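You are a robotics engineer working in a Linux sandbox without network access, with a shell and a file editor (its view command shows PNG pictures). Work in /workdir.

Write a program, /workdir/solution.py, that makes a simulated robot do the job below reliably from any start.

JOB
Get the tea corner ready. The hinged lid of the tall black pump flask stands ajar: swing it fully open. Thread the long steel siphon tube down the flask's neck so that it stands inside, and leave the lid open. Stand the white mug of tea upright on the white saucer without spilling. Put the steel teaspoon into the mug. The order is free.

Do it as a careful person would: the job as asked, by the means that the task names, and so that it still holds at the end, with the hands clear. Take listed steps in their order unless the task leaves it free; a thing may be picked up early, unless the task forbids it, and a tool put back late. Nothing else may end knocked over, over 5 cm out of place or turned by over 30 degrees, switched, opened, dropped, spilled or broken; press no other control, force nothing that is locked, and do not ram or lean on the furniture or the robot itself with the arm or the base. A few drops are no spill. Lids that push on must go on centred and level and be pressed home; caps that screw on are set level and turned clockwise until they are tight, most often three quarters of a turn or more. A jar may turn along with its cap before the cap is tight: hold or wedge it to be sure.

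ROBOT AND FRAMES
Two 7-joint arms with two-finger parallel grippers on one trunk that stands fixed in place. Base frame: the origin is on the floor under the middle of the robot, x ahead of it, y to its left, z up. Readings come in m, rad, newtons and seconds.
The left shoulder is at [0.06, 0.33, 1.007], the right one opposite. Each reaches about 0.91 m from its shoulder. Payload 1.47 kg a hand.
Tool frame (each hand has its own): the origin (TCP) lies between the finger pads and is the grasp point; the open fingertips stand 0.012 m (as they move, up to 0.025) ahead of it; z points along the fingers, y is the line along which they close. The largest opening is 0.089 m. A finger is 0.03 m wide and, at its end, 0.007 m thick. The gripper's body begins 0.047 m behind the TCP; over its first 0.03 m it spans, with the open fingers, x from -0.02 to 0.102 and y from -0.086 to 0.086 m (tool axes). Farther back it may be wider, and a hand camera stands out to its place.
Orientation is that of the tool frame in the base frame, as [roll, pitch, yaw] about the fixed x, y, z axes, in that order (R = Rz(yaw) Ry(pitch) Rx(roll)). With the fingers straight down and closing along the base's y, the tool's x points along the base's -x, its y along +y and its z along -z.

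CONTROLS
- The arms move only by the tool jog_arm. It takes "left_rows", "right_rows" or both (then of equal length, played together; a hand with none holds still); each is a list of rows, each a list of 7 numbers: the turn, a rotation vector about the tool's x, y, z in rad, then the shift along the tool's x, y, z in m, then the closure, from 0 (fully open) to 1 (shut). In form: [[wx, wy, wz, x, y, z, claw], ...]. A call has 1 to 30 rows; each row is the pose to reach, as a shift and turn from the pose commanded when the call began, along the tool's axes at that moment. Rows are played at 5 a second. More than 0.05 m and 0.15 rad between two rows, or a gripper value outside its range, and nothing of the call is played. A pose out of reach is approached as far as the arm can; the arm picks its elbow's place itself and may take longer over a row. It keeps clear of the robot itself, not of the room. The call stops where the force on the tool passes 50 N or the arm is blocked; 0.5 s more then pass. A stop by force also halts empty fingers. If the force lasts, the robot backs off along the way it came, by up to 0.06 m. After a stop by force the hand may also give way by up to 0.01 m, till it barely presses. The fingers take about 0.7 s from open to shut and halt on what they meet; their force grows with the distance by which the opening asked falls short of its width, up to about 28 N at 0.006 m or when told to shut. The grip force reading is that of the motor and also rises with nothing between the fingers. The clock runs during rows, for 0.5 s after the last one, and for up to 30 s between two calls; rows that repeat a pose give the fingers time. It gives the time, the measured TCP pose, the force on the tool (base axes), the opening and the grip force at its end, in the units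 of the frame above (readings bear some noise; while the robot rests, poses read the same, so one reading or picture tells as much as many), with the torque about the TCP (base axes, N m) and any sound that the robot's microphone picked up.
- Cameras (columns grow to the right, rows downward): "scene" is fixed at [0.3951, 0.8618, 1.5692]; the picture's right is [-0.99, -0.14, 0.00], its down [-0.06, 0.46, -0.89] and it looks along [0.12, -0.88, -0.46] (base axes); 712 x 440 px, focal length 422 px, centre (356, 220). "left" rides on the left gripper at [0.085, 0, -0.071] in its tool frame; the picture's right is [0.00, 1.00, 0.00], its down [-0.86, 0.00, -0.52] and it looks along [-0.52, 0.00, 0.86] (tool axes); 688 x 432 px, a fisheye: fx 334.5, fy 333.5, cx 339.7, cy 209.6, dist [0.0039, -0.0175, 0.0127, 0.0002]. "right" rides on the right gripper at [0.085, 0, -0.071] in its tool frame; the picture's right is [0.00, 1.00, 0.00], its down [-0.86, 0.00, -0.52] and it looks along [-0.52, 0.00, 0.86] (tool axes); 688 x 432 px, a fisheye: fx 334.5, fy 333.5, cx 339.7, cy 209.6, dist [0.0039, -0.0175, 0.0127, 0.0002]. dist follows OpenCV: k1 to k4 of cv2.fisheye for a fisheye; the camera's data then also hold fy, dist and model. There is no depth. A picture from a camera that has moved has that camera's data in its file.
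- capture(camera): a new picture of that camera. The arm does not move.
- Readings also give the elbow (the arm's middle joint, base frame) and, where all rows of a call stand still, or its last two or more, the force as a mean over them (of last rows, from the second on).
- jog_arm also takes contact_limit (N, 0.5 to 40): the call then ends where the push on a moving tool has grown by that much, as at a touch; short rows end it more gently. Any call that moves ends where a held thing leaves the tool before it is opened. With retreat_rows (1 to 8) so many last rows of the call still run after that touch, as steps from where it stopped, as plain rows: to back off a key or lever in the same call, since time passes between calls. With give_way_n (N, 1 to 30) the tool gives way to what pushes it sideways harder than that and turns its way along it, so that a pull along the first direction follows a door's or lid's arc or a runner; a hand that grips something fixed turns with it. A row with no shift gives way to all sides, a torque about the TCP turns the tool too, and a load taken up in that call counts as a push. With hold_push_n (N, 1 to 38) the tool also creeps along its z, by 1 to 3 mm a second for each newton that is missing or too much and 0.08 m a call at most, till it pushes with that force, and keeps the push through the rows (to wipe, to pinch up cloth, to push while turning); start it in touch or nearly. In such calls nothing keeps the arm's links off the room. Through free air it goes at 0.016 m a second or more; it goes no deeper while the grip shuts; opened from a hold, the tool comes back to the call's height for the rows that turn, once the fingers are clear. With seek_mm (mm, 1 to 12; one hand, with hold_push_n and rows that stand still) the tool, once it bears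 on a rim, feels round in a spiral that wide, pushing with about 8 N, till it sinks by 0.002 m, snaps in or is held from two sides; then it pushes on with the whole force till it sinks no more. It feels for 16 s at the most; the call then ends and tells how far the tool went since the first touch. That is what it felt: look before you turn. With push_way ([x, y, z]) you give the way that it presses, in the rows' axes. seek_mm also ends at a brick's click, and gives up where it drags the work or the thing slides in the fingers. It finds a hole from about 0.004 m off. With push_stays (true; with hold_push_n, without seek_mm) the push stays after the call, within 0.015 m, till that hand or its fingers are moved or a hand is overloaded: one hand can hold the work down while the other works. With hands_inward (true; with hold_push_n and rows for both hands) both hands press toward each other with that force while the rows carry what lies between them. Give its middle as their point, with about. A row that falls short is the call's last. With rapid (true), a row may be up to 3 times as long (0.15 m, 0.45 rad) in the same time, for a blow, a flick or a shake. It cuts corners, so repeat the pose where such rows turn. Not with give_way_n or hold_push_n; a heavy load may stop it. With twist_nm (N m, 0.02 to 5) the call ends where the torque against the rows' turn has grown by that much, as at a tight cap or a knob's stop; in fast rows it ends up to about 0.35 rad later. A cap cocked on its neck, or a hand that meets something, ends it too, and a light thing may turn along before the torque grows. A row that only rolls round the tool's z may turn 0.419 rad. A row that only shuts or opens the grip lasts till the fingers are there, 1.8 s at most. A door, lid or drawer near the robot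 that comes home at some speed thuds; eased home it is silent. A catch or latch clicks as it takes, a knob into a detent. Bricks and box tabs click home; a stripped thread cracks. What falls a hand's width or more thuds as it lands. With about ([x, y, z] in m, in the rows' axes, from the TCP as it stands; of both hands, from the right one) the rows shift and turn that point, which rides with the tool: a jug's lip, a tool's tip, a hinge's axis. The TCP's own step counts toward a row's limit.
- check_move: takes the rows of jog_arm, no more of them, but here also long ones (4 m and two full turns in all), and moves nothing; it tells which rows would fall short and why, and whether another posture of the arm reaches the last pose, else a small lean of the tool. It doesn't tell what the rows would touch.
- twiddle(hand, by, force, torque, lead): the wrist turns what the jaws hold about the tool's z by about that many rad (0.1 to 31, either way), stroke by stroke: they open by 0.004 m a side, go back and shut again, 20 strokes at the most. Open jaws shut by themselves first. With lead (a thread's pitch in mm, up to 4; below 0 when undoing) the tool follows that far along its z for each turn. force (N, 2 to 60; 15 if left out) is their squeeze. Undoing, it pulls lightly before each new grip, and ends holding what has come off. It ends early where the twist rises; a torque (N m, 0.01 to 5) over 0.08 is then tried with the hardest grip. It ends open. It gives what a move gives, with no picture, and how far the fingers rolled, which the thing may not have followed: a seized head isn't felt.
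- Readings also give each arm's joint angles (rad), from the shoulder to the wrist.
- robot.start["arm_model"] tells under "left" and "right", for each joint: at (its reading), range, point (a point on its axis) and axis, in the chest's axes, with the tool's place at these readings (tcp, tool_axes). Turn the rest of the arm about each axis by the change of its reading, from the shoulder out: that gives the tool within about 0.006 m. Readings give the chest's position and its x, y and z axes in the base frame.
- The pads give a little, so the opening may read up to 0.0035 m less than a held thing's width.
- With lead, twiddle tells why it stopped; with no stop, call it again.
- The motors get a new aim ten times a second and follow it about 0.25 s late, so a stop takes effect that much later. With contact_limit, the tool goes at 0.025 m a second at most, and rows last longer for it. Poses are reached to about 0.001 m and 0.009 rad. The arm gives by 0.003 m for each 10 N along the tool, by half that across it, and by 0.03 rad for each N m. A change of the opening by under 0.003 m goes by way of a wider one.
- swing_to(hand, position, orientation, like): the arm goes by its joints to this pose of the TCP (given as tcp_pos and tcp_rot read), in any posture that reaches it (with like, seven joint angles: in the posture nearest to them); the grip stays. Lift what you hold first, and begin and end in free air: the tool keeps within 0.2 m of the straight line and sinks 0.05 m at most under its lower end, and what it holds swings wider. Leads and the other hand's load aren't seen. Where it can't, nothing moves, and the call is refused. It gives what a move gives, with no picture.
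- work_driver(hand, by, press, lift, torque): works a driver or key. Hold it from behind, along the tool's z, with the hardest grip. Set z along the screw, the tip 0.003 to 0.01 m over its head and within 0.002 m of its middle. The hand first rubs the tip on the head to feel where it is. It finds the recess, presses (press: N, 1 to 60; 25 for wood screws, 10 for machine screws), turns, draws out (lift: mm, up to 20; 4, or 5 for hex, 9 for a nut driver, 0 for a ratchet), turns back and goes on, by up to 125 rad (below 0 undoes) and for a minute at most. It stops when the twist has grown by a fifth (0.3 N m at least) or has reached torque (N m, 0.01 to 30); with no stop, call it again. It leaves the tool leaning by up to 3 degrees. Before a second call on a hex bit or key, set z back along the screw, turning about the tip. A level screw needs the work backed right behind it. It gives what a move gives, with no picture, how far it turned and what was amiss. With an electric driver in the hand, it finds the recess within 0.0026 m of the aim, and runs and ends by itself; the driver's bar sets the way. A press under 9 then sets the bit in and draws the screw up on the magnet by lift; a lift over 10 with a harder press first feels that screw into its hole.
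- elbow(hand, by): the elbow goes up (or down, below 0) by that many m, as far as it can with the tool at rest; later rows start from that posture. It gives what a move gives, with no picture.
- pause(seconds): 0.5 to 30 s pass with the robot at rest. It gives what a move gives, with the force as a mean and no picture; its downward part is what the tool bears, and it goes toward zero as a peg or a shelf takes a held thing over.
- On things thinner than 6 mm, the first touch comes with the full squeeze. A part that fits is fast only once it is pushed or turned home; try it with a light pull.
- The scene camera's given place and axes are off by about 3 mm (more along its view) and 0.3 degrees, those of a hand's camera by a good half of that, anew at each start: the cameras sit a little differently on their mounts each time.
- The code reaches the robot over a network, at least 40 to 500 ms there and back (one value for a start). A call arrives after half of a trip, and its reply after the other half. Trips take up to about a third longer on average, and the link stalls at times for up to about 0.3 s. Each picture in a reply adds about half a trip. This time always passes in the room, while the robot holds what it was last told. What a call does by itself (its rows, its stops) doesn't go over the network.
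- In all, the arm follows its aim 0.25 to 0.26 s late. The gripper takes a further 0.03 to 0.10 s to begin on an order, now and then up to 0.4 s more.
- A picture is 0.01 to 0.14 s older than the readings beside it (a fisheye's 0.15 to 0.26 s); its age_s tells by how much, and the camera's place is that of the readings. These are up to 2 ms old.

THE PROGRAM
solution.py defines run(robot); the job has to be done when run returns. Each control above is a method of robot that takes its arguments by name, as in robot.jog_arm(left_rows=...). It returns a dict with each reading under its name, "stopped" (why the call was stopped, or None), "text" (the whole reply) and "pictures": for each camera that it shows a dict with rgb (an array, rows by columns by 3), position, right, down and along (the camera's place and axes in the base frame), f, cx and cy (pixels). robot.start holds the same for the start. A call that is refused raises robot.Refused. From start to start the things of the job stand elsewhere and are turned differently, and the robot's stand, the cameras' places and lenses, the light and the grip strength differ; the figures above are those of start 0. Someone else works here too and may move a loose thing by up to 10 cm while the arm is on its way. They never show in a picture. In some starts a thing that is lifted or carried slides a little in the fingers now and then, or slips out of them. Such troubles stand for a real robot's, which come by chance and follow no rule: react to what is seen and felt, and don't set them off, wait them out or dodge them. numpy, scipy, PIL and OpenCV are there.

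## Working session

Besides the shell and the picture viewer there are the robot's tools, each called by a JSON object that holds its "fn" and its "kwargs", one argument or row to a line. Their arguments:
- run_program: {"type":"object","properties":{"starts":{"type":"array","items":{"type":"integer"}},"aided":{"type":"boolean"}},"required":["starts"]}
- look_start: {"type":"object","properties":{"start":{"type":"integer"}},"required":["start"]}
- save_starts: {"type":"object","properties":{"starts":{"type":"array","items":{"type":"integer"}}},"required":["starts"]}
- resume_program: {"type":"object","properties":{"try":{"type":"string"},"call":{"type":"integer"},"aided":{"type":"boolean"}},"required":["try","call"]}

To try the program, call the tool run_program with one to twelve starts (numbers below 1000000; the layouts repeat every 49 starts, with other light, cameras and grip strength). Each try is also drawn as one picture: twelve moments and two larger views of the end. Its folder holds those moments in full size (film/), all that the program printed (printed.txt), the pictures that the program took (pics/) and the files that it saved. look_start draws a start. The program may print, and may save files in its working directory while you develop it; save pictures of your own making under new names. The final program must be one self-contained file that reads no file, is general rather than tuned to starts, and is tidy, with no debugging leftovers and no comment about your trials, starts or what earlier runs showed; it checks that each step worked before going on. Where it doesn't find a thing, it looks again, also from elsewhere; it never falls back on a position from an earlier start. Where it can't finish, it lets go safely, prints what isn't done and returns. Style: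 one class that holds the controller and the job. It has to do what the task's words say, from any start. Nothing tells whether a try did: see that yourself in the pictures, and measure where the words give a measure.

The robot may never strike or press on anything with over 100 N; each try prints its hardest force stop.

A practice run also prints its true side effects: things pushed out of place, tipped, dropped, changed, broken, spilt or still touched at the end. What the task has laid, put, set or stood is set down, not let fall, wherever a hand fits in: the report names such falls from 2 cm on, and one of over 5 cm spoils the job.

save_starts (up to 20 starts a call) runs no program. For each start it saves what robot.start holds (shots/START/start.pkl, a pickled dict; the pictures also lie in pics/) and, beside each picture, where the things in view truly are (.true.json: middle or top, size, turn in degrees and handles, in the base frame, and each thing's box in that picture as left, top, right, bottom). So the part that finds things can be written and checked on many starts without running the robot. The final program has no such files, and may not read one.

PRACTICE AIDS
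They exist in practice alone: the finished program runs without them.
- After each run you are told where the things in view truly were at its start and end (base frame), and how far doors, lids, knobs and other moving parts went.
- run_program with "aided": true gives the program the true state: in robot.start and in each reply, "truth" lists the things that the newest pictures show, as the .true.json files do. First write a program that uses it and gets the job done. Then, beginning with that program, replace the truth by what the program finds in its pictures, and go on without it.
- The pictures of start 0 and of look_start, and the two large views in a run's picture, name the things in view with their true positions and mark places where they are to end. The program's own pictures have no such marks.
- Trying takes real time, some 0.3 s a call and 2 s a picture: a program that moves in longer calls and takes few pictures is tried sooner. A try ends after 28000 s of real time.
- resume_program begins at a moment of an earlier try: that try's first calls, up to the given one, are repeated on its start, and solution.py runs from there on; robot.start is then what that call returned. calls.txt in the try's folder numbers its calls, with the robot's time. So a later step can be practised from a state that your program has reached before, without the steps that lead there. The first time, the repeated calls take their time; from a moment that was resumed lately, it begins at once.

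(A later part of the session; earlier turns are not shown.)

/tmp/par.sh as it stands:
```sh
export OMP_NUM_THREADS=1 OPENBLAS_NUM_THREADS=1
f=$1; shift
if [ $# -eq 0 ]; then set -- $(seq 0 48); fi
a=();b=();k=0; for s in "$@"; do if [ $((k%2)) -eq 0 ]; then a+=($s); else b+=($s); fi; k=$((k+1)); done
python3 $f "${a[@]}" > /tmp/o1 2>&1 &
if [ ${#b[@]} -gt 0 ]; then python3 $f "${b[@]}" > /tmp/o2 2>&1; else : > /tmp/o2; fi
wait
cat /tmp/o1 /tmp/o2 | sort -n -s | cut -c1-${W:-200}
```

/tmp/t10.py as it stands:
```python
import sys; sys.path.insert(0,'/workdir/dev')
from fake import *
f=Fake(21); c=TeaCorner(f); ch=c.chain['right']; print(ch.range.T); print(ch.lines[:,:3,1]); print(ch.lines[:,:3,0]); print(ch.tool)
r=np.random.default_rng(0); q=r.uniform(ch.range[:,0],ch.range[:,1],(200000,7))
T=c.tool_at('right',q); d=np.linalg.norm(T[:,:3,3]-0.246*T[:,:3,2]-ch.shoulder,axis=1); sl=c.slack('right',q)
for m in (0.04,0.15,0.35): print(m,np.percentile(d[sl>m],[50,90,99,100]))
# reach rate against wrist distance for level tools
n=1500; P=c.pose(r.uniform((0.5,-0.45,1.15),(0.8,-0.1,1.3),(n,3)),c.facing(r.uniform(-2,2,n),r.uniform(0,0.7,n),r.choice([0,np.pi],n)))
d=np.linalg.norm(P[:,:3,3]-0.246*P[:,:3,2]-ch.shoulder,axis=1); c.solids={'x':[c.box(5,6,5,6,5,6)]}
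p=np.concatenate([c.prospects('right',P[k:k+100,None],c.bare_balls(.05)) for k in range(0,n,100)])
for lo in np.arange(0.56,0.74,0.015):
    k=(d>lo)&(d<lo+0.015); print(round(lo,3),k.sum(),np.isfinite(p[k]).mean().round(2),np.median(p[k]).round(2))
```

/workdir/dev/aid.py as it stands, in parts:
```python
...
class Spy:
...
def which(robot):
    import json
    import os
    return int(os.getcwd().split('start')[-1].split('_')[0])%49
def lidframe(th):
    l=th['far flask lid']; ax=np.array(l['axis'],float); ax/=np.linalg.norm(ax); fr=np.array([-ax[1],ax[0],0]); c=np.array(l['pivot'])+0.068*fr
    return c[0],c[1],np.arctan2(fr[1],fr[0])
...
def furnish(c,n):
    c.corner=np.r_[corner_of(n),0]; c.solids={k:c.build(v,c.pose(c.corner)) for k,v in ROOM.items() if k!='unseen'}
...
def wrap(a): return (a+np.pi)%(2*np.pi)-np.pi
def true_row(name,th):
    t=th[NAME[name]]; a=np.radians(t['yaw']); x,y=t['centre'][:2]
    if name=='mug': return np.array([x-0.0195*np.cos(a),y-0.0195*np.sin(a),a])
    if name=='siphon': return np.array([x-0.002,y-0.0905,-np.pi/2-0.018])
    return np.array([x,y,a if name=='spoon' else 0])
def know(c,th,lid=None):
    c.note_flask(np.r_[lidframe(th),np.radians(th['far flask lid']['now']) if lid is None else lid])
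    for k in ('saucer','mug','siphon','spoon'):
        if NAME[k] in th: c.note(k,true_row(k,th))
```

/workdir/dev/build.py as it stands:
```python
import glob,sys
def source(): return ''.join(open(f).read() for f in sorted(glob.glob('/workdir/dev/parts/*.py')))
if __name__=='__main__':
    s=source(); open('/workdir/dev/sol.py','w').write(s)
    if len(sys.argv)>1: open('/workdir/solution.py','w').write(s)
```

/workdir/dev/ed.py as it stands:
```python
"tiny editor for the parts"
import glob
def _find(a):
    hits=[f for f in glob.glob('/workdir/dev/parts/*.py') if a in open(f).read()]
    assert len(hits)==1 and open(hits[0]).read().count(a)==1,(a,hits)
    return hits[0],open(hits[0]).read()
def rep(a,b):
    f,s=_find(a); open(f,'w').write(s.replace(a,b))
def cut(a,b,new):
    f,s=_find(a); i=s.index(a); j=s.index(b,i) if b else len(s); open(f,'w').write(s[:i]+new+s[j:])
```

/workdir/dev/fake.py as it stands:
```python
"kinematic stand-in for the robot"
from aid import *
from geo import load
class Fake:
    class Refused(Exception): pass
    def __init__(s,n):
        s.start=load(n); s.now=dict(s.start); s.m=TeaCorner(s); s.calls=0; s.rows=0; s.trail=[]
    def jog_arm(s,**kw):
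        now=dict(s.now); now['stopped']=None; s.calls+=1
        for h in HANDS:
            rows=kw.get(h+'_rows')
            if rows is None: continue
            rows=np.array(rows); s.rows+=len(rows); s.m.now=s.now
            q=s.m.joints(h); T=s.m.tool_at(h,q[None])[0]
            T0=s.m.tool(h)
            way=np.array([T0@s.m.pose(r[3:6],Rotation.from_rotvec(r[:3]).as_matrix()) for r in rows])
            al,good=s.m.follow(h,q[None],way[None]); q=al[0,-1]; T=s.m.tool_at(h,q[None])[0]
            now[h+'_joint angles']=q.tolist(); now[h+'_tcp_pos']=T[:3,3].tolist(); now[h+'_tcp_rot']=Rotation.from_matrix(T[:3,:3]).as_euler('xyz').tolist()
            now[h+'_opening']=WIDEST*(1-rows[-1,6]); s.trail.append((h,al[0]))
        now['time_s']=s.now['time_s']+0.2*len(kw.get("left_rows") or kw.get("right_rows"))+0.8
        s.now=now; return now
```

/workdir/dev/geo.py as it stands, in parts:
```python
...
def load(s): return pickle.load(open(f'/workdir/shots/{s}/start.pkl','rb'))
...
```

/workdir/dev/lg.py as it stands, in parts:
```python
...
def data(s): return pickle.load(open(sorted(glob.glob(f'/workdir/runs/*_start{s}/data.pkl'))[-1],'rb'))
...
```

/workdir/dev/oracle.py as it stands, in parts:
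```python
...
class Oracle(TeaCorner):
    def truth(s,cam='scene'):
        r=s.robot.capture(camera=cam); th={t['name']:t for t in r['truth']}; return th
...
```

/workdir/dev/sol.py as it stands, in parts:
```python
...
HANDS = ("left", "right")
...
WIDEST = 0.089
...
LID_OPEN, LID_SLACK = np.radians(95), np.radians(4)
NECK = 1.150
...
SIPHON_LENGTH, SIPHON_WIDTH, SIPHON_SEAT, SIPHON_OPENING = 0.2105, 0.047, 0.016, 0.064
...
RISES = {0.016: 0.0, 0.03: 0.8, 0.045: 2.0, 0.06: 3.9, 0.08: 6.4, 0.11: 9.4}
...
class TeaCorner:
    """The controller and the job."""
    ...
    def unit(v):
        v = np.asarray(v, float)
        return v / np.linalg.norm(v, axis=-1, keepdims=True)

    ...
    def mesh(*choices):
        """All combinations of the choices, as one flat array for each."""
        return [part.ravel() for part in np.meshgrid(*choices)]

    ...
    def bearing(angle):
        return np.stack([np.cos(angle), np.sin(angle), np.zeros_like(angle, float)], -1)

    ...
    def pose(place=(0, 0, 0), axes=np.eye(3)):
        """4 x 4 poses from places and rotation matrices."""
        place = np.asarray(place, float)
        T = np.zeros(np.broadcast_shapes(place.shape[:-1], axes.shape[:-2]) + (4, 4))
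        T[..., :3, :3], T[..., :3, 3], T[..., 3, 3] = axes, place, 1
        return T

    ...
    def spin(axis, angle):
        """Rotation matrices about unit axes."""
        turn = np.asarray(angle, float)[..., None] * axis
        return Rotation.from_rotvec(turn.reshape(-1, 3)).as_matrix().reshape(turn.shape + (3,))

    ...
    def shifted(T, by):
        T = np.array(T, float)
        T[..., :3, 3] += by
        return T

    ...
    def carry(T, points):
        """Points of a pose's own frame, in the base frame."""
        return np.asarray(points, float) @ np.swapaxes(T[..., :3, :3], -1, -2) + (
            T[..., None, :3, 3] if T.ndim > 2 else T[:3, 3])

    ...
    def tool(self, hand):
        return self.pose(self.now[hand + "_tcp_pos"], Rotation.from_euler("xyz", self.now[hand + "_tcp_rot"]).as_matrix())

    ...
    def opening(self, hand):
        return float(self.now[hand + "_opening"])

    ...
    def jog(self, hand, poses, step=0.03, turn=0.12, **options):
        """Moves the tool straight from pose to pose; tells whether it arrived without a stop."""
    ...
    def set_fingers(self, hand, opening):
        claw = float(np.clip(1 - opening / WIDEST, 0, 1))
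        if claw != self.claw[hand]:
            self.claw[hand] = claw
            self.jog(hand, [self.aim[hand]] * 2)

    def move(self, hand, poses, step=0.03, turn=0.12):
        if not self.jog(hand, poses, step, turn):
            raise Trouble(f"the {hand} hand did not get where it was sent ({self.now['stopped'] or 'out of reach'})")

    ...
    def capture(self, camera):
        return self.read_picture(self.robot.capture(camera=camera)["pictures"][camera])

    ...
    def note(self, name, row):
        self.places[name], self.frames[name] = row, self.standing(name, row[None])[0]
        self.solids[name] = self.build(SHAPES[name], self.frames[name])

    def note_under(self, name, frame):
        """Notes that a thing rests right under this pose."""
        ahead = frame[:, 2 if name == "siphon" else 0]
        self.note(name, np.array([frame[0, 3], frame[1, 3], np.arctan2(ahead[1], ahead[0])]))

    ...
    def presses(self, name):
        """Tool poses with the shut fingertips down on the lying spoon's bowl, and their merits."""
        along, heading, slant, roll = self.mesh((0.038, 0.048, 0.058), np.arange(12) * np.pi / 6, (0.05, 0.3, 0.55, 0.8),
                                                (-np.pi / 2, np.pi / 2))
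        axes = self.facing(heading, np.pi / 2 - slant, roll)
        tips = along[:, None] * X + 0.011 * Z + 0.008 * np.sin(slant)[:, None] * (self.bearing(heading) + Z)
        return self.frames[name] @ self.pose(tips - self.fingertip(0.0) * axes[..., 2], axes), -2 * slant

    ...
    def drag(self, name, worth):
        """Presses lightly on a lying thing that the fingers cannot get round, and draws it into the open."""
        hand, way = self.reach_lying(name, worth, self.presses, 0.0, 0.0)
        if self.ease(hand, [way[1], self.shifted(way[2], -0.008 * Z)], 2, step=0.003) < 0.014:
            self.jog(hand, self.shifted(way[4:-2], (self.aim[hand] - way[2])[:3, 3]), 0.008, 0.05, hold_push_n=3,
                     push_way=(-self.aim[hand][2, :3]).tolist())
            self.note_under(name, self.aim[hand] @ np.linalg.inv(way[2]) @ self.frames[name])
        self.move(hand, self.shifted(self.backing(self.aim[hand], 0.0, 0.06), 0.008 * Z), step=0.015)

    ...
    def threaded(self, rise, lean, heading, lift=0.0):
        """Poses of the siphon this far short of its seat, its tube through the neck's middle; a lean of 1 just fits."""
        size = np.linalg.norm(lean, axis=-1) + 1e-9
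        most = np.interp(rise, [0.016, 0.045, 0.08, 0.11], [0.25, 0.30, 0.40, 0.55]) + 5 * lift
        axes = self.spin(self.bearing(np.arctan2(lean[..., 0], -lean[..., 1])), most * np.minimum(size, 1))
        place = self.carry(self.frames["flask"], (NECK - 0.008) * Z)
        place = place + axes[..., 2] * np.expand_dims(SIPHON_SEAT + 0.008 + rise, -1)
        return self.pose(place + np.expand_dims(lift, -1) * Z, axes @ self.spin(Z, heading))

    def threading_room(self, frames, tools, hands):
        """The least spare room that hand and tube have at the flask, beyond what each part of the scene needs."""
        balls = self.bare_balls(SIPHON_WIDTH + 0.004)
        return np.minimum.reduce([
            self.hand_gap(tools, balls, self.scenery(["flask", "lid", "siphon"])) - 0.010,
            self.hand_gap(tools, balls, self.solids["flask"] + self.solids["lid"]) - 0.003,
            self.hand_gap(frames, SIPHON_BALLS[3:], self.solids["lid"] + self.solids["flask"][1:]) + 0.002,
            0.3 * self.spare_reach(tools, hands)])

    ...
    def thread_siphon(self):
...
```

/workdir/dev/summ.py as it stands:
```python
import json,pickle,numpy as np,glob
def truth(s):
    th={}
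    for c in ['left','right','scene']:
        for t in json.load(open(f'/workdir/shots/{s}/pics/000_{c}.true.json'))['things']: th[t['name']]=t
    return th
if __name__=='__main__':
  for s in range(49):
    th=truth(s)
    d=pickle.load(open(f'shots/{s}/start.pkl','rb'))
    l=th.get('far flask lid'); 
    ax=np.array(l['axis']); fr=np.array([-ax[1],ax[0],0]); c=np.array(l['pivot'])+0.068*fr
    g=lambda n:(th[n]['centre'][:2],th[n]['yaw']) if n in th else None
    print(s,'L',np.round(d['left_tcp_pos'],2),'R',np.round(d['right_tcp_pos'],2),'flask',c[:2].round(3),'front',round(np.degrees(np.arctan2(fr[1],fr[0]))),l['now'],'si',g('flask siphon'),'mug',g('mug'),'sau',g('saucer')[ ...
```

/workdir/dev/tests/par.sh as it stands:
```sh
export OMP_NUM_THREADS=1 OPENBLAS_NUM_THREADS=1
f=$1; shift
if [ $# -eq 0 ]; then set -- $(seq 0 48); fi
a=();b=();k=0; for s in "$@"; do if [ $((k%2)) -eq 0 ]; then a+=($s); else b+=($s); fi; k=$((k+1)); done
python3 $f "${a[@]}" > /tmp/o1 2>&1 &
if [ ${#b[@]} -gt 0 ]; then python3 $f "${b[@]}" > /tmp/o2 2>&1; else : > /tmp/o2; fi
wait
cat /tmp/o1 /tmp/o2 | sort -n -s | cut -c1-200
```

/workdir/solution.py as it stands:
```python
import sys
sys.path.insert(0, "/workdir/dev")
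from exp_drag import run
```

{"fn": "resume_program", "kwargs": {
  "try": "033_start1050",
  "call": 248,
  "aided": true
}}

```text
start 1050: the program ran to its end; ended at 879 s after 46 calls; force stops 0; side effects: none; picture: runs/035_start1050/film.png
truly, at the start (base frame, m): far flask lid middle [0.679, -0.268, 1.243], turned to 34.3 degrees (shut 0.0, open 95.0); flask siphon middle [0.418, -0.147, 0.915], turned 148.0 degrees; mug middle [0.589, 0.181, 0.945], turned -25.0 degrees; saucer middle [0.414, 0.119, 0.911], turned 90.0 degrees; teaspoon middle [0.512, 0.005, 0.907], turned 1.0 degrees; far flask pump middle [0.652, -0.265, 1.251], slid to -0.0 (shut 0.0, open 0.022); pump flask middle [0.7, -0.27, 1.046], turned 84.0 degrees
truly, at the end (base frame, m): far flask lid middle [0.592, -0.257, 1.263], turned to 95.0 degrees (shut 0.0, open 95.0); flask siphon middle [0.683, -0.265, 1.074], turned 150.0 degrees; flask top [0.686, -0.268, 0.949], turned 83.0 degrees; mug middle [0.433, 0.112, 0.952], turned -24.0 degrees; saucer middle [0.414, 0.119, 0.911], turned 90.0 degrees; teaspoon middle [0.391, -0.313, 0.907], turned -90.0 degrees; pump flask middle [0.699, -0.27, 1.046], turned 83.0 degrees; far flask pump middle [0.572, -0.254, 1.243], slid to -0.0 (shut 0.0, open 0.022)
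truly, parts that move: far flask lid turns from 0 (shut) to 95 (open) degrees: 34.3 at the start, 34.3 to 95 on the way, 95 at the end; far flask pump slides from 0 (shut) to 22 (open) mm: -0 at the start, -0 to -0 on the way, -0 at the end; tap spout turns from 0 (shut) to 115 (open) degrees: 0 at the start, 0 to 0 on the way, 0 at the end; soap bottle flip cap turns from 0 (shut) to 160 (open) degrees: 152 at the start, 152 to 152 on the way, 152 at the end; corner cupboard door turns from 0 (shut) to 92 (open) degrees: 0 at the start, 0 to 0 on the way, 0 at the end
ine, as far along as the tool got ["stopped in row 29 (right hand): the force on the tool changed by as much as was asked; the commanded pose now lies on the row's line, as far along as the tool got"] 11.2s
18 jog_arm right t 792.3 [0.4261, -0.2628, 0.9245] F [0.6, 3.5, 5.9] w 0.0003 17.1    8.4s
19 jog_arm right t 794.1 [0.4279, -0.2619, 0.9907] F [-0.7, 0.1, -0.2] w 0.0003 17.0    2.6s
believed [ 0.431 -0.225 -1.712]
{'teaspoon': ([0.475, -0.096, 0.907], -99.0, 13), 'saucer': ([0.414, 0.119, 0.911], 90.0, 0), 'mug': ([0.433, 0.112, 0.952], -24.0, 0)}
seen [ 0.479 -0.096  4.584]
26 jog_arm right t 817.8 [0.4334, -0.0462, 1.0512] F [-0.7, -0.4, 0.4] w 0.0 17.1    15.2s
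27 jog_arm right t 821.7 [0.476, -0.1303, 1.0149] F [-0.2, -0.1, -0.3] w 0.0 16.8    5.8s
28 jog_arm right t 828.1 [0.4752, -0.1329, 0.9383] F [0.3, 0.1, 0.4] w 0.0 16.9  stopped in row 28 (right hand): the force on the tool changed by as much as was asked; the commanded pose now lies on the row's line, as far along as the tool got ["stopped in row 28 (right hand): the force on the tool changed by as much as was asked; the commanded pose now lies on the row's line, as far along as the tool got"] 8.1s
29 jog_arm right t 833.1 [0.432, -0.2751, 0.9245] F [-0.6, 1.1, 2.6] w 0.0 16.7    8.2s
30 jog_arm right t 834.9 [0.4336, -0.2724, 0.9915] F [0.1, 0.3, 0.3] w 0.0 17.4    2.3s
believed [ 0.437 -0.238 -1.724]
{'teaspoon': ([0.466, -0.109, 0.907], -95.0, 13), 'saucer': ([0.414, 0.119, 0.911], 90.0, 0), 'mug': ([0.433, 0.112, 0.952], -24.0, 0)}
seen [ 0.469 -0.109  4.671]
37 jog_arm right t 859.5 [0.413, -0.0765, 1.0544] F [0.1, -0.3, 0.4] w 0.0 19.7    17.1s
38 jog_arm right t 863.3 [0.4675, -0.1505, 1.0148] F [-1.6, -0.2, 1.1] w 0.0 19.4    4.9s
39 jog_arm right t 870.1 [0.469, -0.1483, 0.9328] F [0.3, -0.8, 1.5] w 0.0 19.3  stopped in row 30 (right hand): the force on the tool changed by as much as was asked; the commanded pose now lies on the row's line, as far along as the tool got ["stopped in row 30 (right hand): the force on the tool changed by as much as was asked; the commanded pose now lies on the row's line, as far along as the tool got"] 10.0s
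40 jog_arm right t 876.8 [0.4009, -0.3624, 0.9307] F [-0.1, 1.5, 2.9] w 0.0 17.9    15.1s
41 jog_arm right t 878.6 [0.4008, -0.3661, 0.9971] F [-0.5, -0.7, 0.7] w 0.0 19.3    3.3s
believed [ 0.397 -0.325 -1.449]
{'teaspoon': ([0.391, -0.313, 0.907], -90.0, 13), 'saucer': ([0.414, 0.119, 0.911], 90.0, 0), 'mug': ([0.433, 0.112, 0.952], -24.0, 0)}
```

```bash
cd /workdir && cut -c1-150 runs/035_start1050/printed.txt; cat dev/old/parts_ctx9/1_core.py | grep -n "contact_limit"
```

```text
{'teaspoon': ([0.5, 0.05, 0.907], -94.0, 13), 'saucer': ([0.414, 0.119, 0.911], 90.0, 0), 'mug': ([0.433, 0.112, 0.952], -24.0, 0)}
seen [0.5   0.048 4.674]
5 jog_arm left t 735.1 [0.486, 0.0459, 1.0726] F [-0.5, -0.2, 0.9] w 0.0 17.0    18.0s
6 jog_arm left t 738.7 [0.5009, 0.0048, 1.015] F [0.2, -0.1, -0.8] w 0.0 17.4    5.0s
7 jog_arm left t 745.5 [0.4993, 0.0082, 0.9338] F [0.5, 0.1, 0.8] w 0.0 16.8  stopped in row 30 (left hand): the force on the tool changed by as much 
8 jog_arm left t 751.0 [0.4754, -0.137, 0.9308] F [0.5, 1.2, 3.0] w 0.0 18.1    14.7s
9 jog_arm left t 752.8 [0.4762, -0.1398, 0.9968] F [-1.4, 0.2, -0.2] w 0.0 17.3    3.9s
believed [ 0.476 -0.098 -1.61 ]
{'teaspoon': ([0.476, -0.083, 0.907], -102.0, 13), 'saucer': ([0.414, 0.119, 0.911], 90.0, 0), 'mug': ([0.433, 0.112, 0.952], -24.0, 0)}
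seen [ 0.477 -0.083  4.564]
14 jog_arm left t 772.8 [0.1583, 0.3808, 1.2458] F [-0.1, 0.5, 0.6] w 0.0889 0.0    18.2s
15 jog_arm right t 774.6 [0.0595, -0.3358, 1.1323] F [-0.3, 0.3, -0.3] w 0.0003 16.8    2.3s
16 jog_arm right t 780.8 [0.4758, -0.1192, 1.0156] F [0.3, 0.0, 0.2] w 0.0003 17.4    8.3s
17 jog_arm right t 787.3 [0.4722, -0.1205, 0.9382] F [0.1, 0.3, 0.9] w 0.0003 17.0  stopped in row 29 (right hand): the force on the tool changed by a
18 jog_arm right t 792.3 [0.4261, -0.2628, 0.9245] F [0.6, 3.5, 5.9] w 0.0003 17.1    8.4s
19 jog_arm right t 794.1 [0.4279, -0.2619, 0.9907] F [-0.7, 0.1, -0.2] w 0.0003 17.0    2.6s
believed [ 0.431 -0.225 -1.712]
{'teaspoon': ([0.475, -0.096, 0.907], -99.0, 13), 'saucer': ([0.414, 0.119, 0.911], 90.0, 0), 'mug': ([0.433, 0.112, 0.952], -24.0, 0)}
seen [ 0.479 -0.096  4.584]
26 jog_arm right t 817.8 [0.4334, -0.0462, 1.0512] F [-0.7, -0.4, 0.4] w 0.0 17.1    15.2s
27 jog_arm right t 821.7 [0.476, -0.1303, 1.0149] F [-0.2, -0.1, -0.3] w 0.0 16.8    5.8s
28 jog_arm right t 828.1 [0.4752, -0.1329, 0.9383] F [0.3, 0.1, 0.4] w 0.0 16.9  stopped in row 28 (right hand): the force on the tool changed by as m
29 jog_arm right t 833.1 [0.432, -0.2751, 0.9245] F [-0.6, 1.1, 2.6] w 0.0 16.7    8.2s
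30 jog_arm right t 834.9 [0.4336, -0.2724, 0.9915] F [0.1, 0.3, 0.3] w 0.0 17.4    2.3s
believed [ 0.437 -0.238 -1.724]
{'teaspoon': ([0.466, -0.109, 0.907], -95.0, 13), 'saucer': ([0.414, 0.119, 0.911], 90.0, 0), 'mug': ([0.433, 0.112, 0.952], -24.0, 0)}
seen [ 0.469 -0.109  4.671]
37 jog_arm right t 859.5 [0.413, -0.0765, 1.0544] F [0.1, -0.3, 0.4] w 0.0 19.7    17.1s
38 jog_arm right t 863.3 [0.4675, -0.1505, 1.0148] F [-1.6, -0.2, 1.1] w 0.0 19.4    4.9s
39 jog_arm right t 870.1 [0.469, -0.1483, 0.9328] F [0.3, -0.8, 1.5] w 0.0 19.3  stopped in row 30 (right hand): the force on the tool changed by as m
40 jog_arm right t 876.8 [0.4009, -0.3624, 0.9307] F [-0.1, 1.5, 2.9] w 0.0 17.9    15.1s
41 jog_arm right t 878.6 [0.4008, -0.3661, 0.9971] F [-0.5, -0.7, 0.7] w 0.0 19.3    3.3s
believed [ 0.397 -0.325 -1.449]
{'teaspoon': ([0.391, -0.313, 0.907], -90.0, 13), 'saucer': ([0.414, 0.119, 0.911], 90.0, 0), 'mug': ([0.433, 0.112, 0.952], -24.0, 0)}
413:        self.jog(hand, poses, step, 0.05, contact_limit=limit)
```

```bash
cd /workdir && cat > /tmp/e3.py <<'E'
from ed import *
rep('''self.mesh((0.038, 0.048, 0.058), np.arange(12)''','''self.mesh((0.046, 0.052, 0.058), np.arange(12)''')
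cut('''            self.jog(hand, self.shifted(way[4:-2]''','''            self.note_under(name, self.aim[hand] @ np.linalg.inv(way[2])''','''            poses = self.shifted(way[[3] * 8 + list(range(4, len(way) - 2))], (self.aim[hand] - way[2])[:3, 3])
            self.jog(hand, poses, 0.012, 0.06, hold_push_n=3, push_way=(-self.aim[hand][2, :3]).tolist())
''')
E
dev/py /tmp/e3.py; python3 dev/build.py; cat > dev/exp_drag.py <<'E'
"resumed at the end of a try: drags the spoon a few times"
from aid import *
from geo import load
import os
class O(TeaCorner):
    def presses(s,name):
        t,m=TeaCorner.presses(s,name); k=np.isclose(m,-2*s.slant)&(s.rng.random(len(m))<0.3); return t[k],m[k]
def run(robot):
    n=which(robot); fake=type('R',(),{'start':load(n)})(); c=O(fake); r=Spy(robot,False); c.robot=r; c.now=robot.start
    c.aim={h:c.tool(h) for h in HANDS}; c.claw={h:round(1-c.opening(h)/WIDEST,2) for h in HANDS}
    furnish(c,n); th=truth(n); know(c,th,LID_OPEN); del c.solids['siphon']
    def state():
        for t in robot.capture(camera='scene')['truth']: th[t['name']]=t
        for t in c.now.get('truth') or []: th[t['name']]=t
        print('   true',th['teaspoon']['centre'],th['teaspoon']['yaw'],th['teaspoon']['tilt'])
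    state(); know(c,th,LID_OPEN); del c.solids['siphon']
    for k,c.slant in enumerate((0.05,0.05,0.3,0.3,0.55,0.55,0.8,0.8)):
        c.note('spoon',true_row('spoon',th)+c.rng.normal(0,1,3)*(.002,.002,.02)); goal=c.corner[:2]+((0.13,0.32),(0.17,0.42))[k%2]
        try: c.drag('spoon',lambda frame: -30*np.linalg.norm(frame[:2,3]-goal))
        except Trouble as e: print(e)
        print(c.slant,'believed',c.places['spoon'][:2],'%.0f'%np.degrees(c.places['spoon'][2]),[(np.round(x[2][h+'_tcp_pos'][2],4),x[2][h+'_ft_force']) for x in r.log[-3:-1] for h in HANDS if h+'_rows' in x[1]],end=''); state()
E
```

```text
(no output)
```

{"fn": "resume_program", "kwargs": {
  "try": "033_start1050",
  "call": 248,
  "aided": true
}}

```text
start 1050: the program ran to its end; ended at 875 s after 44 calls; force stops 0; side effects: none; picture: runs/036_start1050/film.png
truly, at the start (base frame, m): far flask lid middle [0.679, -0.268, 1.243], turned to 34.3 degrees (shut 0.0, open 95.0); flask siphon middle [0.418, -0.147, 0.915], turned 148.0 degrees; mug middle [0.589, 0.181, 0.945], turned -25.0 degrees; saucer middle [0.414, 0.119, 0.911], turned 90.0 degrees; teaspoon middle [0.512, 0.005, 0.907], turned 1.0 degrees; far flask pump middle [0.652, -0.265, 1.251], slid to -0.0 (shut 0.0, open 0.022); pump flask middle [0.7, -0.27, 1.046], turned 84.0 degrees
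truly, at the end (base frame, m): far flask lid middle [0.592, -0.257, 1.263], turned to 95.0 degrees (shut 0.0, open 95.0); flask siphon middle [0.683, -0.265, 1.074], turned 150.0 degrees; flask top [0.686, -0.268, 0.949], turned 83.0 degrees; mug middle [0.433, 0.112, 0.952], turned -24.0 degrees; saucer middle [0.414, 0.119, 0.911], turned 90.0 degrees; teaspoon middle [0.429, -0.188, 0.907], turned 158.0 degrees; water bottle middle [0.676, 0.014, 1.045], turned -140.0 degrees; bottle cap middle [0.676, 0.014, 1.187], turned -140.0 degrees; pump flask middle [0.699, -0.27, 1.046], turned 83.0 degrees; water bottle middle [0.753, 0.088, 1.045], turned -132.0 degrees; far flask pump middle [0.572, -0.254, 1.243], slid to -0.0 (shut 0.0, open 0.022); water bottle middle [0.823, -0.017, 1.045], turned -65.0 degrees; soap bottle flip cap middle [0.755, 0.154, 1.106], turned to 152.0 degrees (shut 0.0, open 160.0); bottle cap middle [0.753, 0.088, 1.187], turned -132.0 degrees; dish soap bottle middle [0.778, 0.18, 1.003], turned 174.0 degrees; bottle cap middle [0.823, -0.017, 1.187], turned -65.0 degrees
truly, parts that move: far flask lid turns from 0 (shut) to 95 (open) degrees: 34.3 at the start, 34.3 to 95 on the way, 95 at the end; far flask pump slides from 0 (shut) to 22 (open) mm: -0 at the start, -0 to -0 on the way, -0 at the end; tap spout turns from 0 (shut) to 115 (open) degrees: 0 at the start, 0 to 0 on the way, 0 at the end; soap bottle flip cap turns from 0 (shut) to 160 (open) degrees: 152 at the start, 152 to 152 on the way, 152 at the end; tap lever turns from 0 (shut) to 45 (open) degrees: -0 at the start, -0 to -0 on the way, -0 at the end
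   true [0.5, 0.05, 0.907] -94.0 13
0.05 believed [ 0.425 -0.199] -148 [(np.float64(0.9299), [1.1, 1.0, 3.3]), (np.float64(0.9286), [-0.1, 0.6, 2.6])]   true [0.447, -0.189, 0.907] -143.0 18
0.05 believed [ 0.466 -0.101] -158 [(np.float64(0.9331), [0.1, 0.1, 0.0]), (np.float64(0.9312), [0.7, 1.0, 3.3])]   true [0.467, -0.11, 0.907] -156.0 18
0.3 believed [ 0.436 -0.197] 177 [(np.float64(0.9326), [0.8, 0.3, 0.6]), (np.float64(0.9309), [-1.1, 0.6, 2.9])]   true [0.436, -0.201, 0.907] 180.0 18
0.3 believed [ 0.47  -0.087] 176 [(np.float64(0.9333), [-0.1, 0.3, 1.0]), (np.float64(0.9325), [-0.4, -1.6, 3.3])]   true [0.478, -0.09, 0.907] 178.0 0
0.55 believed [ 0.437 -0.19 ] 134 [(np.float64(0.9291), [-1.0, 0.5, 0.1]), (np.float64(0.9291), [-1.1, 0.7, 3.4])]   true [0.437, -0.192, 0.907] 135.0 18
0.55 believed [ 0.462 -0.096] -166 [(np.float64(0.9336), [-0.2, 0.8, 1.3]), (np.float64(0.9231), [0.2, -0.5, 2.6])]   true [0.45, -0.175, 0.907] 154.0 5
0.8 believed [ 0.423 -0.193] 161 [(np.float64(0.9273), [-0.4, 0.2, 0.5]), (np.float64(0.9272), [0.0, -0.2, 2.4])]   true [0.425, -0.192, 0.907] 161.0 0
0.8 believed [ 0.464 -0.09 ] 177 [(np.float64(0.9282), [-0.2, -0.1, 0.6]), (np.float64(0.9206), [-0.3, -1.6, 3.4])]   true [0.429, -0.188, 0.907] 158.0 18
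```

```bash
cd /workdir
cat > /tmp/s1.py <<'E'
from aid import *
import glob
out=[]
for f in sorted(glob.glob('/workdir/runs/0[123]*/data.pkl')):
    run=f.split('/')[-2]
    if run<'016': continue
    try: d=pickle.load(open(f,'rb'))
    except Exception: continue
    L=d['log']; th={}
    for k,(n,kw,r) in enumerate(L):
        h='left' if 'left_rows' in kw else 'right'
        prev=dict(th)
        for t in r.get('truth') or []: th[t['name']]=t
        if k and n=='jog_arm' and abs(kw[h+'_rows'][-1][6]-(1-(SIPHON_WIDTH+.008)/WIDEST))<1e-3 and L[k-1][1].get(h+'_rows',[[0]*7])[-1][6]==1 and r[h+'_tcp_pos'][2]>1.15:
            out.append((run,k,h,L[k-1][2],r,[e['th'] for e in d['data'] if e['now']['time_s']>r['time_s']][:4],[e['th'] for e in d['data'] if e['now']['time_s']<r['time_s']][-1]))
pickle.dump(out,open('/tmp/rel.pkl','wb')); print(len(out))
o=out[-1]; print([t for t in o[3].get('truth') or [] if 'siphon' in t['name']]); print(o[5][-1]['flask siphon']); print(o[5][-1].get('flask top'))
E
dev/py /tmp/s1.py
```

```text
86
[{'name': 'flask siphon', 'centre': [0.731, -0.301, 1.091], 'size': [0.047, 0.047, 0.237], 'yaw': 178.0, 'tilt': 10, 'foot_top_z': [0.97, 1.213]}]
{'name': 'flask siphon', 'centre': [0.739, -0.302, 1.074], 'size': [0.047, 0.047, 0.237], 'yaw': 177.0, 'tilt': 2, 'foot_top_z': [0.955, 1.193]}
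None
```

```bash
cd /workdir && cat > /tmp/s2.py <<'E'
from aid import *
out=pickle.load(open('/tmp/rel.pkl','rb'))
print('run h | before: rise, plug offset (spout,side), lean dir, lean, nozzle-vs-spout | after z tilt off')
rows=[]
for run,k,h,b,a,after,before in out:
    S=[t for t in b.get('truth') or [] if t['name']=='flask siphon']
    if not S or not after: continue
    S=S[0]; E=after[-1]['flask siphon']; x,y,fa=lidframe(after[-1]); F=TeaCorner.pose((x,y,0),TeaCorner.spin(Z,fa))
    T=TeaCorner.pose(b[h+'_tcp_pos'],Rotation.from_euler('xyz',b[h+'_tcp_rot']).as_matrix())
    c=np.array(S['centre']); 
    # axis: perpendicular to tool y, with given tilt, nearest to tcp
    yv=T[:3,1]; e1=TeaCorner.unit(Z-yv*yv[2]); e2=np.cross(yv,e1); best=None
    cs=np.clip(np.cos(np.radians(S['tilt']))/e1[2],-1,1); cand=[cs*e1+sg*np.sqrt(1-cs*cs)*e2 for sg in(1,-1)]
    ax=min(cand,key=lambda v:np.linalg.norm(np.cross(T[:3,3]+0.007*T[:3,2]-c,v)))
    Fi=np.linalg.inv(F); plug=TeaCorner.carry(Fi,c+0.068*ax); axl=Fi[:3,:3]@ax; noz=Fi[:3,:3]@-T[:3,2]
    e=TeaCorner.carry(Fi,np.array(E['centre']))
    rows.append((np.degrees(np.arctan2(noz[1],noz[0])),'%s %s rise %3.0f plug %3.0f %3.0f lean %3.0f %3.0f noz %4.0f | %.3f %2d %3.0f %3.0f'%(run[:3]+run[9:],h[0],1000*(plug[2]-1.142),1000*plug[0],1000*plug[1],np.degrees(axl[0]),np.degrees(axl[1]),np.degrees(np.arctan2(noz[1],noz[0])),E['centre'][2],E['tilt'],1000*e[0],1000*e[1])))
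for r in sorted(rows): print(r[1])
E
CAP=9000 dev/py /tmp/s2.py
```

```text
run h | before: rise, plug offset (spout,side), lean dir, lean, nozzle-vs-spout | after z tilt off
0321039 r rise  95 plug  24 -49 lean  13 -23 noz -132 | 1.074  2   4  -4
024373 r rise  53 plug  19  -8 lean  18  -6 noz -109 | 1.074  3   1  -7
023371 r rise  41 plug   7 -10 lean  10 -16 noz  -97 | 1.074  3  -6  -4
0321043 r rise  43 plug  -1 -14 lean  -2 -17 noz  -95 | 1.074  1   1   2
021357 r rise  43 plug  -1 -13 lean  -1 -17 noz  -94 | 1.074  1  -2   0
023373 r rise  14 plug  -3   0 lean  -0 -14 noz  -92 | 1.074  1  -2   1
020402 r rise  61 plug   8  -5 lean   6  -7 noz  -86 | 1.074  1   1   3
024374 r rise  45 plug   1  11 lean   0  10 noz  -80 | 1.074  3   0   7
0311032 r rise  43 plug  -3  -5 lean  -3  -4 noz  -78 | 1.074  3  -3  -6
0311036 r rise  40 plug  -3  -9 lean  -6 -16 noz  -77 | 1.074  2  -3   2
018346 r rise  39 plug  -1   8 lean   1   8 noz  -71 | 1.074  3  -1   6
023374 r rise  47 plug  -0   0 lean   1  -2 noz  -68 | 1.074  2   1   6
0311030 r rise  29 plug -10   3 lean -15  -7 noz  -58 | 1.074  2   6  -1
0311025 r rise  45 plug  -6  -4 lean  -5  -6 noz  -52 | 1.074  1   1   2
028388 r rise  30 plug  -6  -1 lean -11  -9 noz  -50 | 1.074  2  -6  -3
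018344 r rise  27 plug   0  10 lean  -2  15 noz  -49 | 1.074  3  -1  -6
0301020 r rise  16 plug  -1   6 lean  -8   8 noz  -43 | 1.074  3  -3   7
0301025 r rise  32 plug  -5   2 lean  -5   5 noz  -39 | 1.074  1   1  -3
018351 r rise  31 plug  -5  -0 lean  -4  -7 noz  -38 | 1.074  1   2  -3
0321040 r rise  14 plug  -1   2 lean  -8   7 noz  -37 | 1.074  1   1  -3
027383 r rise  18 plug   0   4 lean  -1  11 noz  -37 | 1.074  1   1  -1
023375 r rise  19 plug   1   0 lean  -4   5 noz  -37 | 1.074  3   2  -6
021354 r rise  11 plug   3   2 lean  -5  13 noz  -36 | 1.074  2   5   2
0321037 r rise   3 plug   2  -2 lean  -4   0 noz  -31 | 1.074  3   5  -5
021358 r rise  18 plug  -9   1 lean  -9  -3 noz  -31 | 1.074  3   5  -3
0321044 r rise  11 plug   1   1 lean  -4   2 noz  -30 | 1.074  1   2   1
0301021 r rise  14 plug  -2   3 lean  -6   1 noz  -29 | 1.074  2  -5   3
016205 r rise   9 plug -10   6 lean   2  -2 noz  -25 | 1.074  1   2   0
021356 r rise   1 plug  -3   0 lean  -2   1 noz  -22 | 1.074  3   4  -4
0321042 r rise  18 plug  -5  -0 lean  -7  -5 noz  -20 | 1.081 10 -17   1
0301023 r rise  17 plug  -1   3 lean   3   4 noz  -17 | 1.074  3  -6  -0
022367 r rise  44 plug   6  -3 lean   8  -2 noz  -16 | 1.074  2  -4  -4
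023376 r rise  19 plug  -4   3 lean  -5  -0 noz  -15 | 1.074  3  -7   2
027384 r rise  17 plug  -3   1 lean  -4  -2 noz  -15 | 1.074  2  -6  -2
027378 r rise  11 plug  -3  -4 lean  -1  -9 noz  -14 | 1.074  3   2  -6
018352 r rise   8 plug  -2   2 lean  -0  -0 noz  -11 | 1.074  1  -1  -1
021360 r rise  12 plug  -2   2 lean   0   0 noz   -8 | 1.074  1  -2   2
0301013 r rise  19 plug  -1   1 lean  -5  -2 noz   -6 | 1.074  3   1  -6
024356 r rise   5 plug  -2   0 lean   1  -0 noz   -5 | 1.074  3  -4   4
024365 r rise   9 plug  -2  -1 lean   1  -1 noz   -3 | 1.081 11 -17   1
022363 r rise   2 plug   4   1 lean   3  -2 noz   -2 | 1.074  3   7   0
0321038 r rise  19 plug   1  -3 lean   3  -5 noz   -0 | 1.074  1  -2  -1
028390 r rise  16 plug  -4   5 lean  -8   6 noz    5 | 1.074  3   6  -3
022369 r rise  10 plug  -2  -2 lean  -1  -0 noz    8 | 1.074  2  -6   0
0311026 r rise  11 plug   1   0 lean  -0   4 noz    9 | 1.074  2   3   5
028386 r rise  14 plug  -0  -0 lean  -1   5 noz   14 | 1.074  1   2  -0
0311027 r rise  17 plug  -4   1 lean -13   1 noz   16 | 1.074  2  -4  -3
021355 r rise  19 plug  -2   0 lean   1   4 noz   17 | 1.074  2  -3  -1
022368 r rise   5 plug  -2  -1 lean  -1  -0 noz   17 | 1.074  0  -1   0
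0321045 r rise  16 plug  -3  -2 lean  -7  -7 noz   20 | 1.074  2  -2   2
028389 r rise   5 plug  -4  -0 lean  -1  -2 noz   20 | 1.074  3  -7  -0
028385 r rise   1 plug   0  -1 lean  -4  -1 noz   20 | 1.074  1  -1  -2
0301022 r rise  15 plug  -2  -0 lean  -1   4 noz   21 | 1.074  1   3   1
0321041 r rise  18 plug  -3   2 lean  -1   2 noz   21 | 1.074  2  -3   2
027381 r rise  19 plug  -2   4 lean  -2   4 noz   23 | 1.074  3  -3   6
022365 r rise   9 plug   6   3 lean  -3  -0 noz   25 | 1.074  3   5   4
01667 l rise  20 plug   1  -2 lean -13  -2 noz   27 | 1.074  2   3  -5
0311029 r rise  19 plug  -3   1 lean  -8  -3 noz   29 | 1.074  1   3   2
018343 r rise  14 plug   2  -2 lean  -1  -0 noz   30 | 1.074  2   2  -6
0301018 r rise  22 plug   1  -3 lean   4  -0 noz   31 | 1.074  2  -5  -2
021359 r rise   2 plug  -0   1 lean  -5   0 noz   31 | 1.074  3  -1   6
021361 l rise  30 plug   1  -3 lean  -1  -7 noz   35 | 1.074  2   3   4
027382 r rise  27 plug -10  -2 lean -11   9 noz   38 | 1.074  2   5   2
0301019 r rise  28 plug -11   6 lean -11  12 noz   45 | 1.074  2   4  -4
023372 r rise  30 plug  -3  -8 lean  -6 -15 noz   50 | 1.074  2   4   5
018349 l rise  33 plug  -3   6 lean  -5  10 noz   53 | 1.074  3  -2   7
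0311035 l rise  48 plug  -4  -3 lean  -5  -4 noz   61 | 1.074  3  -6  -0
018347 l rise  43 plug  -3  -1 lean  -3   5 noz   62 | 1.074  2   5  -2
024370 r rise  48 plug  -6  -4 lean  -4  -2 noz   63 | 1.074  2  -6  -1
023377 l rise  46 plug  -2   3 lean  -3   7 noz   71 | 1.074  3   6  -3
027379 r rise  41 plug  -1   1 lean  -1   5 noz   73 | 1.074  3  -0  -7
0311033 r rise  48 plug  -2  -2 lean  -1  -0 noz   74 | 1.074  1   1   0
0162 r rise  41 plug  -3   9 lean  -5  13 noz   84 | 1.074  1  -2   3
018348 l rise  49 plug   0  11 lean  -3  16 noz   85 | 1.074  3   2  -6
0311031 r rise  36 plug  -1  10 lean  -3  17 noz   91 | 1.074  3   1  -7
022366 r rise  39 plug  -3  10 lean  -3  16 noz   92 | 1.074  2   1  -4
0301017 l rise  53 plug  17   4 lean  16   6 noz  105 | 1.074  1  -2   3
016146 r rise  55 plug  18  18 lean  14  14 noz  109 | 1.074  1   3  -2
028391 r rise  57 plug  13  15 lean  13  15 noz  110 | 1.074  1   1  -2
027380 l rise  58 plug  21   8 lean  17  10 noz  112 | 1.074  2  -2   5
01644 r rise  54 plug  16  15 lean  12  16 noz  114 | 1.074  1   1  -2
0301024 r rise  57 plug  18  11 lean  15  13 noz  114 | 1.074  3   2  -6
0321028 r rise  52 plug  15  16 lean  14  14 noz  115 | 1.074  1   1   1
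028387 r rise  66 plug   9  26 lean   7  21 noz  131 | 1.074  2  -2  -2
022364 r rise  75 plug   9  30 lean   6  22 noz  132 | 1.074  3  -1  -6
0311034 r rise 102 plug   5  40 lean   1  22 noz  139 | 1.074  2  -5   2
```

```bash
cd /workdir && cat > dev/exp_seat.py <<'E'
"resumed just before the release: shifts and turns the hand, lets go, and tells how the head sits"
from aid import *
import json
def run(robot):
    dx,dy,dz,turn=json.load(open('/tmp/seat.json'))
    now=robot.start; h='right'; c=TeaCorner.__new__(TeaCorner); c.now=now; c.robot=robot; c.aim={h:c.tool(h)}; c.claw={h:1.}; c.load={h:[]}; c.resting={}
    th={}
    def state():
        for cam in (h,'scene'):
            for t in robot.capture(camera=cam)['truth']: th[t['name']]=t
        x,y,a=lidframe(th); F=c.pose((x,y,0),c.spin(Z,a)); t=th['flask siphon']
        return F,(np.round(1000*c.carry(np.linalg.inv(F),np.array(t['centre']))),t['tilt'],round(np.degrees(wrap(np.radians(t['yaw'])-a))))
    F,s0=state(); P=c.aim[h]
    c.move(h,[F@c.pose(np.array([dx,dy,dz])/1000,c.spin(Z,np.radians(turn)))@np.linalg.inv(F)@P],step=.002,turn=.04); s1=state()[1]
    c.set_fingers(h,SIPHON_WIDTH+.008); robot.pause(seconds=1.5); print((dx,dy,dz,turn),s0,s1,'->',state()[1])
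E
printf 'import sys\nsys.path.insert(0, "/workdir/dev")\nfrom exp_seat import run\n' > solution.py; echo "[0,0,0,0]" > /tmp/seat.json; sed -n 44,50p runs/032_start1042/calls.txt; dev/py -c "
import pickle
o=[x for x in pickle.load(open('/tmp/rel.pkl','rb')) if x[0] in('032_start1042','024_start365')]
for x in o: print(x[0],x[3]['time_s'],x[4]['time_s'])"
```

```text
44 155.7 s jog_arm
45 155.9 s capture
46 162.0 s jog_arm
47 167.8 s jog_arm
48 168.9 s jog_arm
49 171.7 s jog_arm
50 171.8 s capture
024_start365 230.4 231.6
032_start1042 167.8 168.9
```

{"fn": "resume_program", "kwargs": {
  "try": "032_start1042",
  "call": 47,
  "aided": true
}}

```text
start 1042: the program ran to its end; ended at 173 s after 9 calls; force stops 0; side effects: none; picture: runs/037_start1042/film.png
truly, at the start (base frame, m): far flask lid middle [0.75, -0.162, 1.243], turned to 34.3 degrees (shut 0.0, open 95.0); flask siphon middle [0.518, -0.097, 0.915], turned 148.0 degrees; mug middle [0.69, 0.259, 0.945], turned -12.0 degrees; saucer middle [0.49, 0.193, 0.911], turned -110.0 degrees; teaspoon middle [0.563, 0.045, 0.907], turned 0.0 degrees
truly, at the end (base frame, m): far flask lid middle [0.824, -0.116, 1.263], turned to 95.0 degrees (shut 0.0, open 95.0); flask siphon middle [0.748, -0.163, 1.074], turned -150.0 degrees; mug middle [0.69, 0.259, 0.945], turned -12.0 degrees; saucer middle [0.49, 0.193, 0.911], turned -110.0 degrees; teaspoon middle [0.563, 0.045, 0.907], turned 0.0 degrees; far flask pump middle [0.841, -0.106, 1.243], slid to -0.0 (shut 0.0, open 0.022); pump flask middle [0.732, -0.173, 1.046], turned -58.0 degrees; bottle cap middle [0.776, 0.064, 1.187], turned -140.0 degrees; bottle cap middle [0.923, 0.033, 1.187], turned -65.0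 degrees; water bottle middle [0.776, 0.064, 1.045], turned -140.0 degrees; water bottle middle [0.923, 0.033, 1.045], turned -65.0 degrees; bottle cap middle [0.853, 0.138, 1.187], turned -132.0 degrees; water bottle middle [0.853, 0.138, 1.045], turned -132.0 degrees; soap bottle flip cap middle [0.855, 0.204, 1.106], turned to 152.0 degrees (shut 0.0, open 160.0)
truly, parts that move: far flask lid turns from 0 (shut) to 95 (open) degrees: 34.3 at the start, 34.3 to 95 on the way, 95 at the end; soap bottle flip cap turns from 0 (shut) to 160 (open) degrees: 152 at the start, 152 to 152 on the way, 152 at the end; far flask pump slides from 0 (shut) to 22 (open) mm: -0 at the start, -0 to -0 on the way, -0 at the end; tap lever turns from 0 (shut) to 45 (open) degrees: -0 at the start, -0 to -0 on the way, -0 at the end; far window handle turns from 0 (shut) to 90 (open) degrees: 0 at the start, 0 to 0 on the way, 0 at the end; tap spout turns from 0 (shut) to 115 (open) degrees: 0 at the start, 0 to 0 on the way, 0 at the end
(0, 0, 0, 0) (array([   4.,    6., 1093.]), 9, -4) (array([   4.,    6., 1093.]), 9, -4) -> (array([  -6.,    0., 1074.]), 3, -1)
```

```bash
cd /workdir && cat dev/tests/t6.py | head -30; cat > dev/tests/t11.py <<'E'
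"rise and plug offset that the siphon step plans, by layout"
import sys; sys.path.insert(0,'/workdir/dev')
from fake import *
class O(TeaCorner):
    def confirm(s,h): pass
    def check(s,n,h): pass
    def find(s,n,k=1): pass
    def watch(s): pass
    def ease(s,h,poses,limit,step=.005): s.move(h,poses); return 0.002
    def take(s,h,n,way,w): s.move(h,way); s.claw[h]=1-(w[0]+0.008)/WIDEST; s.jog(h,[s.aim[h]]); s.trail=[s.aim[h]]
    def reach_neck(s,h):
        w=TeaCorner.reach_neck(s,h); f=np.linalg.inv(s.frames['flask'])@w[-2]@np.linalg.inv(s.grip)
        s.notes.append('r%.0f lean %.0f plug %.1f'%(1000*list(RISES)[10-len(w)],np.degrees(np.arccos(f[2,2])),1000*np.linalg.norm(s.carry(f,-.024*Z)[:2]))); return w
for s in [int(a) for a in sys.argv[1:]] or range(49):
    f=Fake(s%49); c=O(f); c.notes=[]; furnish(c,s%49); th=truth(s%49); know(c,th,LID_OPEN); t0=time.time()
    try: c.thread_siphon()
    except Trouble as e: c.notes.append('FAIL '+str(e))
    print(s,*c.notes,flush=True)
E
time bash dev/tests/par.sh dev/tests/t11.py > /tmp/before.txt; cat > /tmp/e4.py <<'E'
from ed import *
cut('''        """Poses of the siphon this far short of its seat, its tube''','''    def threading_room''','''        """Poses of the siphon this far short of its seat, over the neck's middle; a lean of 1 just fits."""
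        size = np.linalg.norm(lean, axis=-1) + 1e-9
        most = np.interp(rise, [0.016, 0.045, 0.08, 0.11], [0.23, 0.30, 0.40, 0.55]) + 5 * lift
        axes = self.spin(self.bearing(np.arctan2(lean[..., 0], -lean[..., 1])), most * np.minimum(size, 1))
        centred = np.expand_dims(np.interp(rise, [0.016, 0.03], [0.008, -0.008]), -1)
        place = self.carry(self.frames["flask"], NECK * Z) + centred * Z
        place = place + axes[..., 2] * (SIPHON_SEAT + np.expand_dims(rise, -1) - centred)
        return self.pose(place + np.expand_dims(lift, -1) * Z, axes @ self.spin(Z, heading))

''')
E
dev/py /tmp/e4.py; python3 dev/build.py
```

```text
"siphon routes: how far from the edge when high"
import sys; sys.path.insert(0,'/workdir/dev')
from fake import *
class O(TeaCorner):
    def confirm(s,h): pass
    def find(s,n,k=1): pass
    def watch(s): pass
    def take(s,h,n,way,w): s.move(h,way); s.claw[h]=1-(w[0]+0.008)/WIDEST; s.jog(h,[s.aim[h]]); s.trail=[s.aim[h]]; s.notes.append(n[:3]+':'+h[0])
    def swing_lid(s):
        h,way,o,goal=s.reach_lid(); s.move(h,way); s.notes.append('lid:%s%.0f/%.0f'%(h[0],o*1000,np.degrees(goal))); s.lid=min(goal,LID_OPEN); s.solids['lid']=s.build(LID,s.hinge(s.lid))
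    def reach_neck(s,h):
        w=TeaCorner.reach_neck(s,h); P=np.array(s.trail)[:,:3,3]-s.corner; high=P[:,2]>1.15
        s.notes.append('r%.0f rows %d high %d xmin %.2f risky %d'%(1000*list(RISES)[10-len(w)],len(P),high.sum(),P[high,0].min(),(P[:,0]<0.03+0.35*(P[:,2]-.9)).sum())); s.notes.append("end %.2f"%P[-1,0]); return w
for s in [int(a) for a in sys.argv[1:]] or range(49):
    f=Fake(s%49); c=O(f); c.rng=np.random.default_rng(s//49); c.notes=[]; furnish(c,s%49); th=truth(s%49); know(c,th); t0=time.time(); line="%2d %4d "%(s%49,np.degrees(lidframe(th)[2]))
    try:
        while c.lid<LID_OPEN-0.01: c.swing_lid()
        c.thread_siphon()
    except Trouble as e: line+=str(e)
    print(line,*c.notes,'%.0fs'%(time.time()-t0),flush=True)
real	4m59.259s
user	8m31.761s
sys	0m15.359s
```

```bash
cd /workdir && time bash dev/tests/par.sh dev/tests/t11.py > /tmp/after.txt; paste /tmp/before.txt /tmp/after.txt | column -t | sed 's/lean//g; s/plug//g' | tr -s ' '
```

```text
real	4m45.697s
user	8m5.101s
sys	0m14.233s
bash: column: command not found
```

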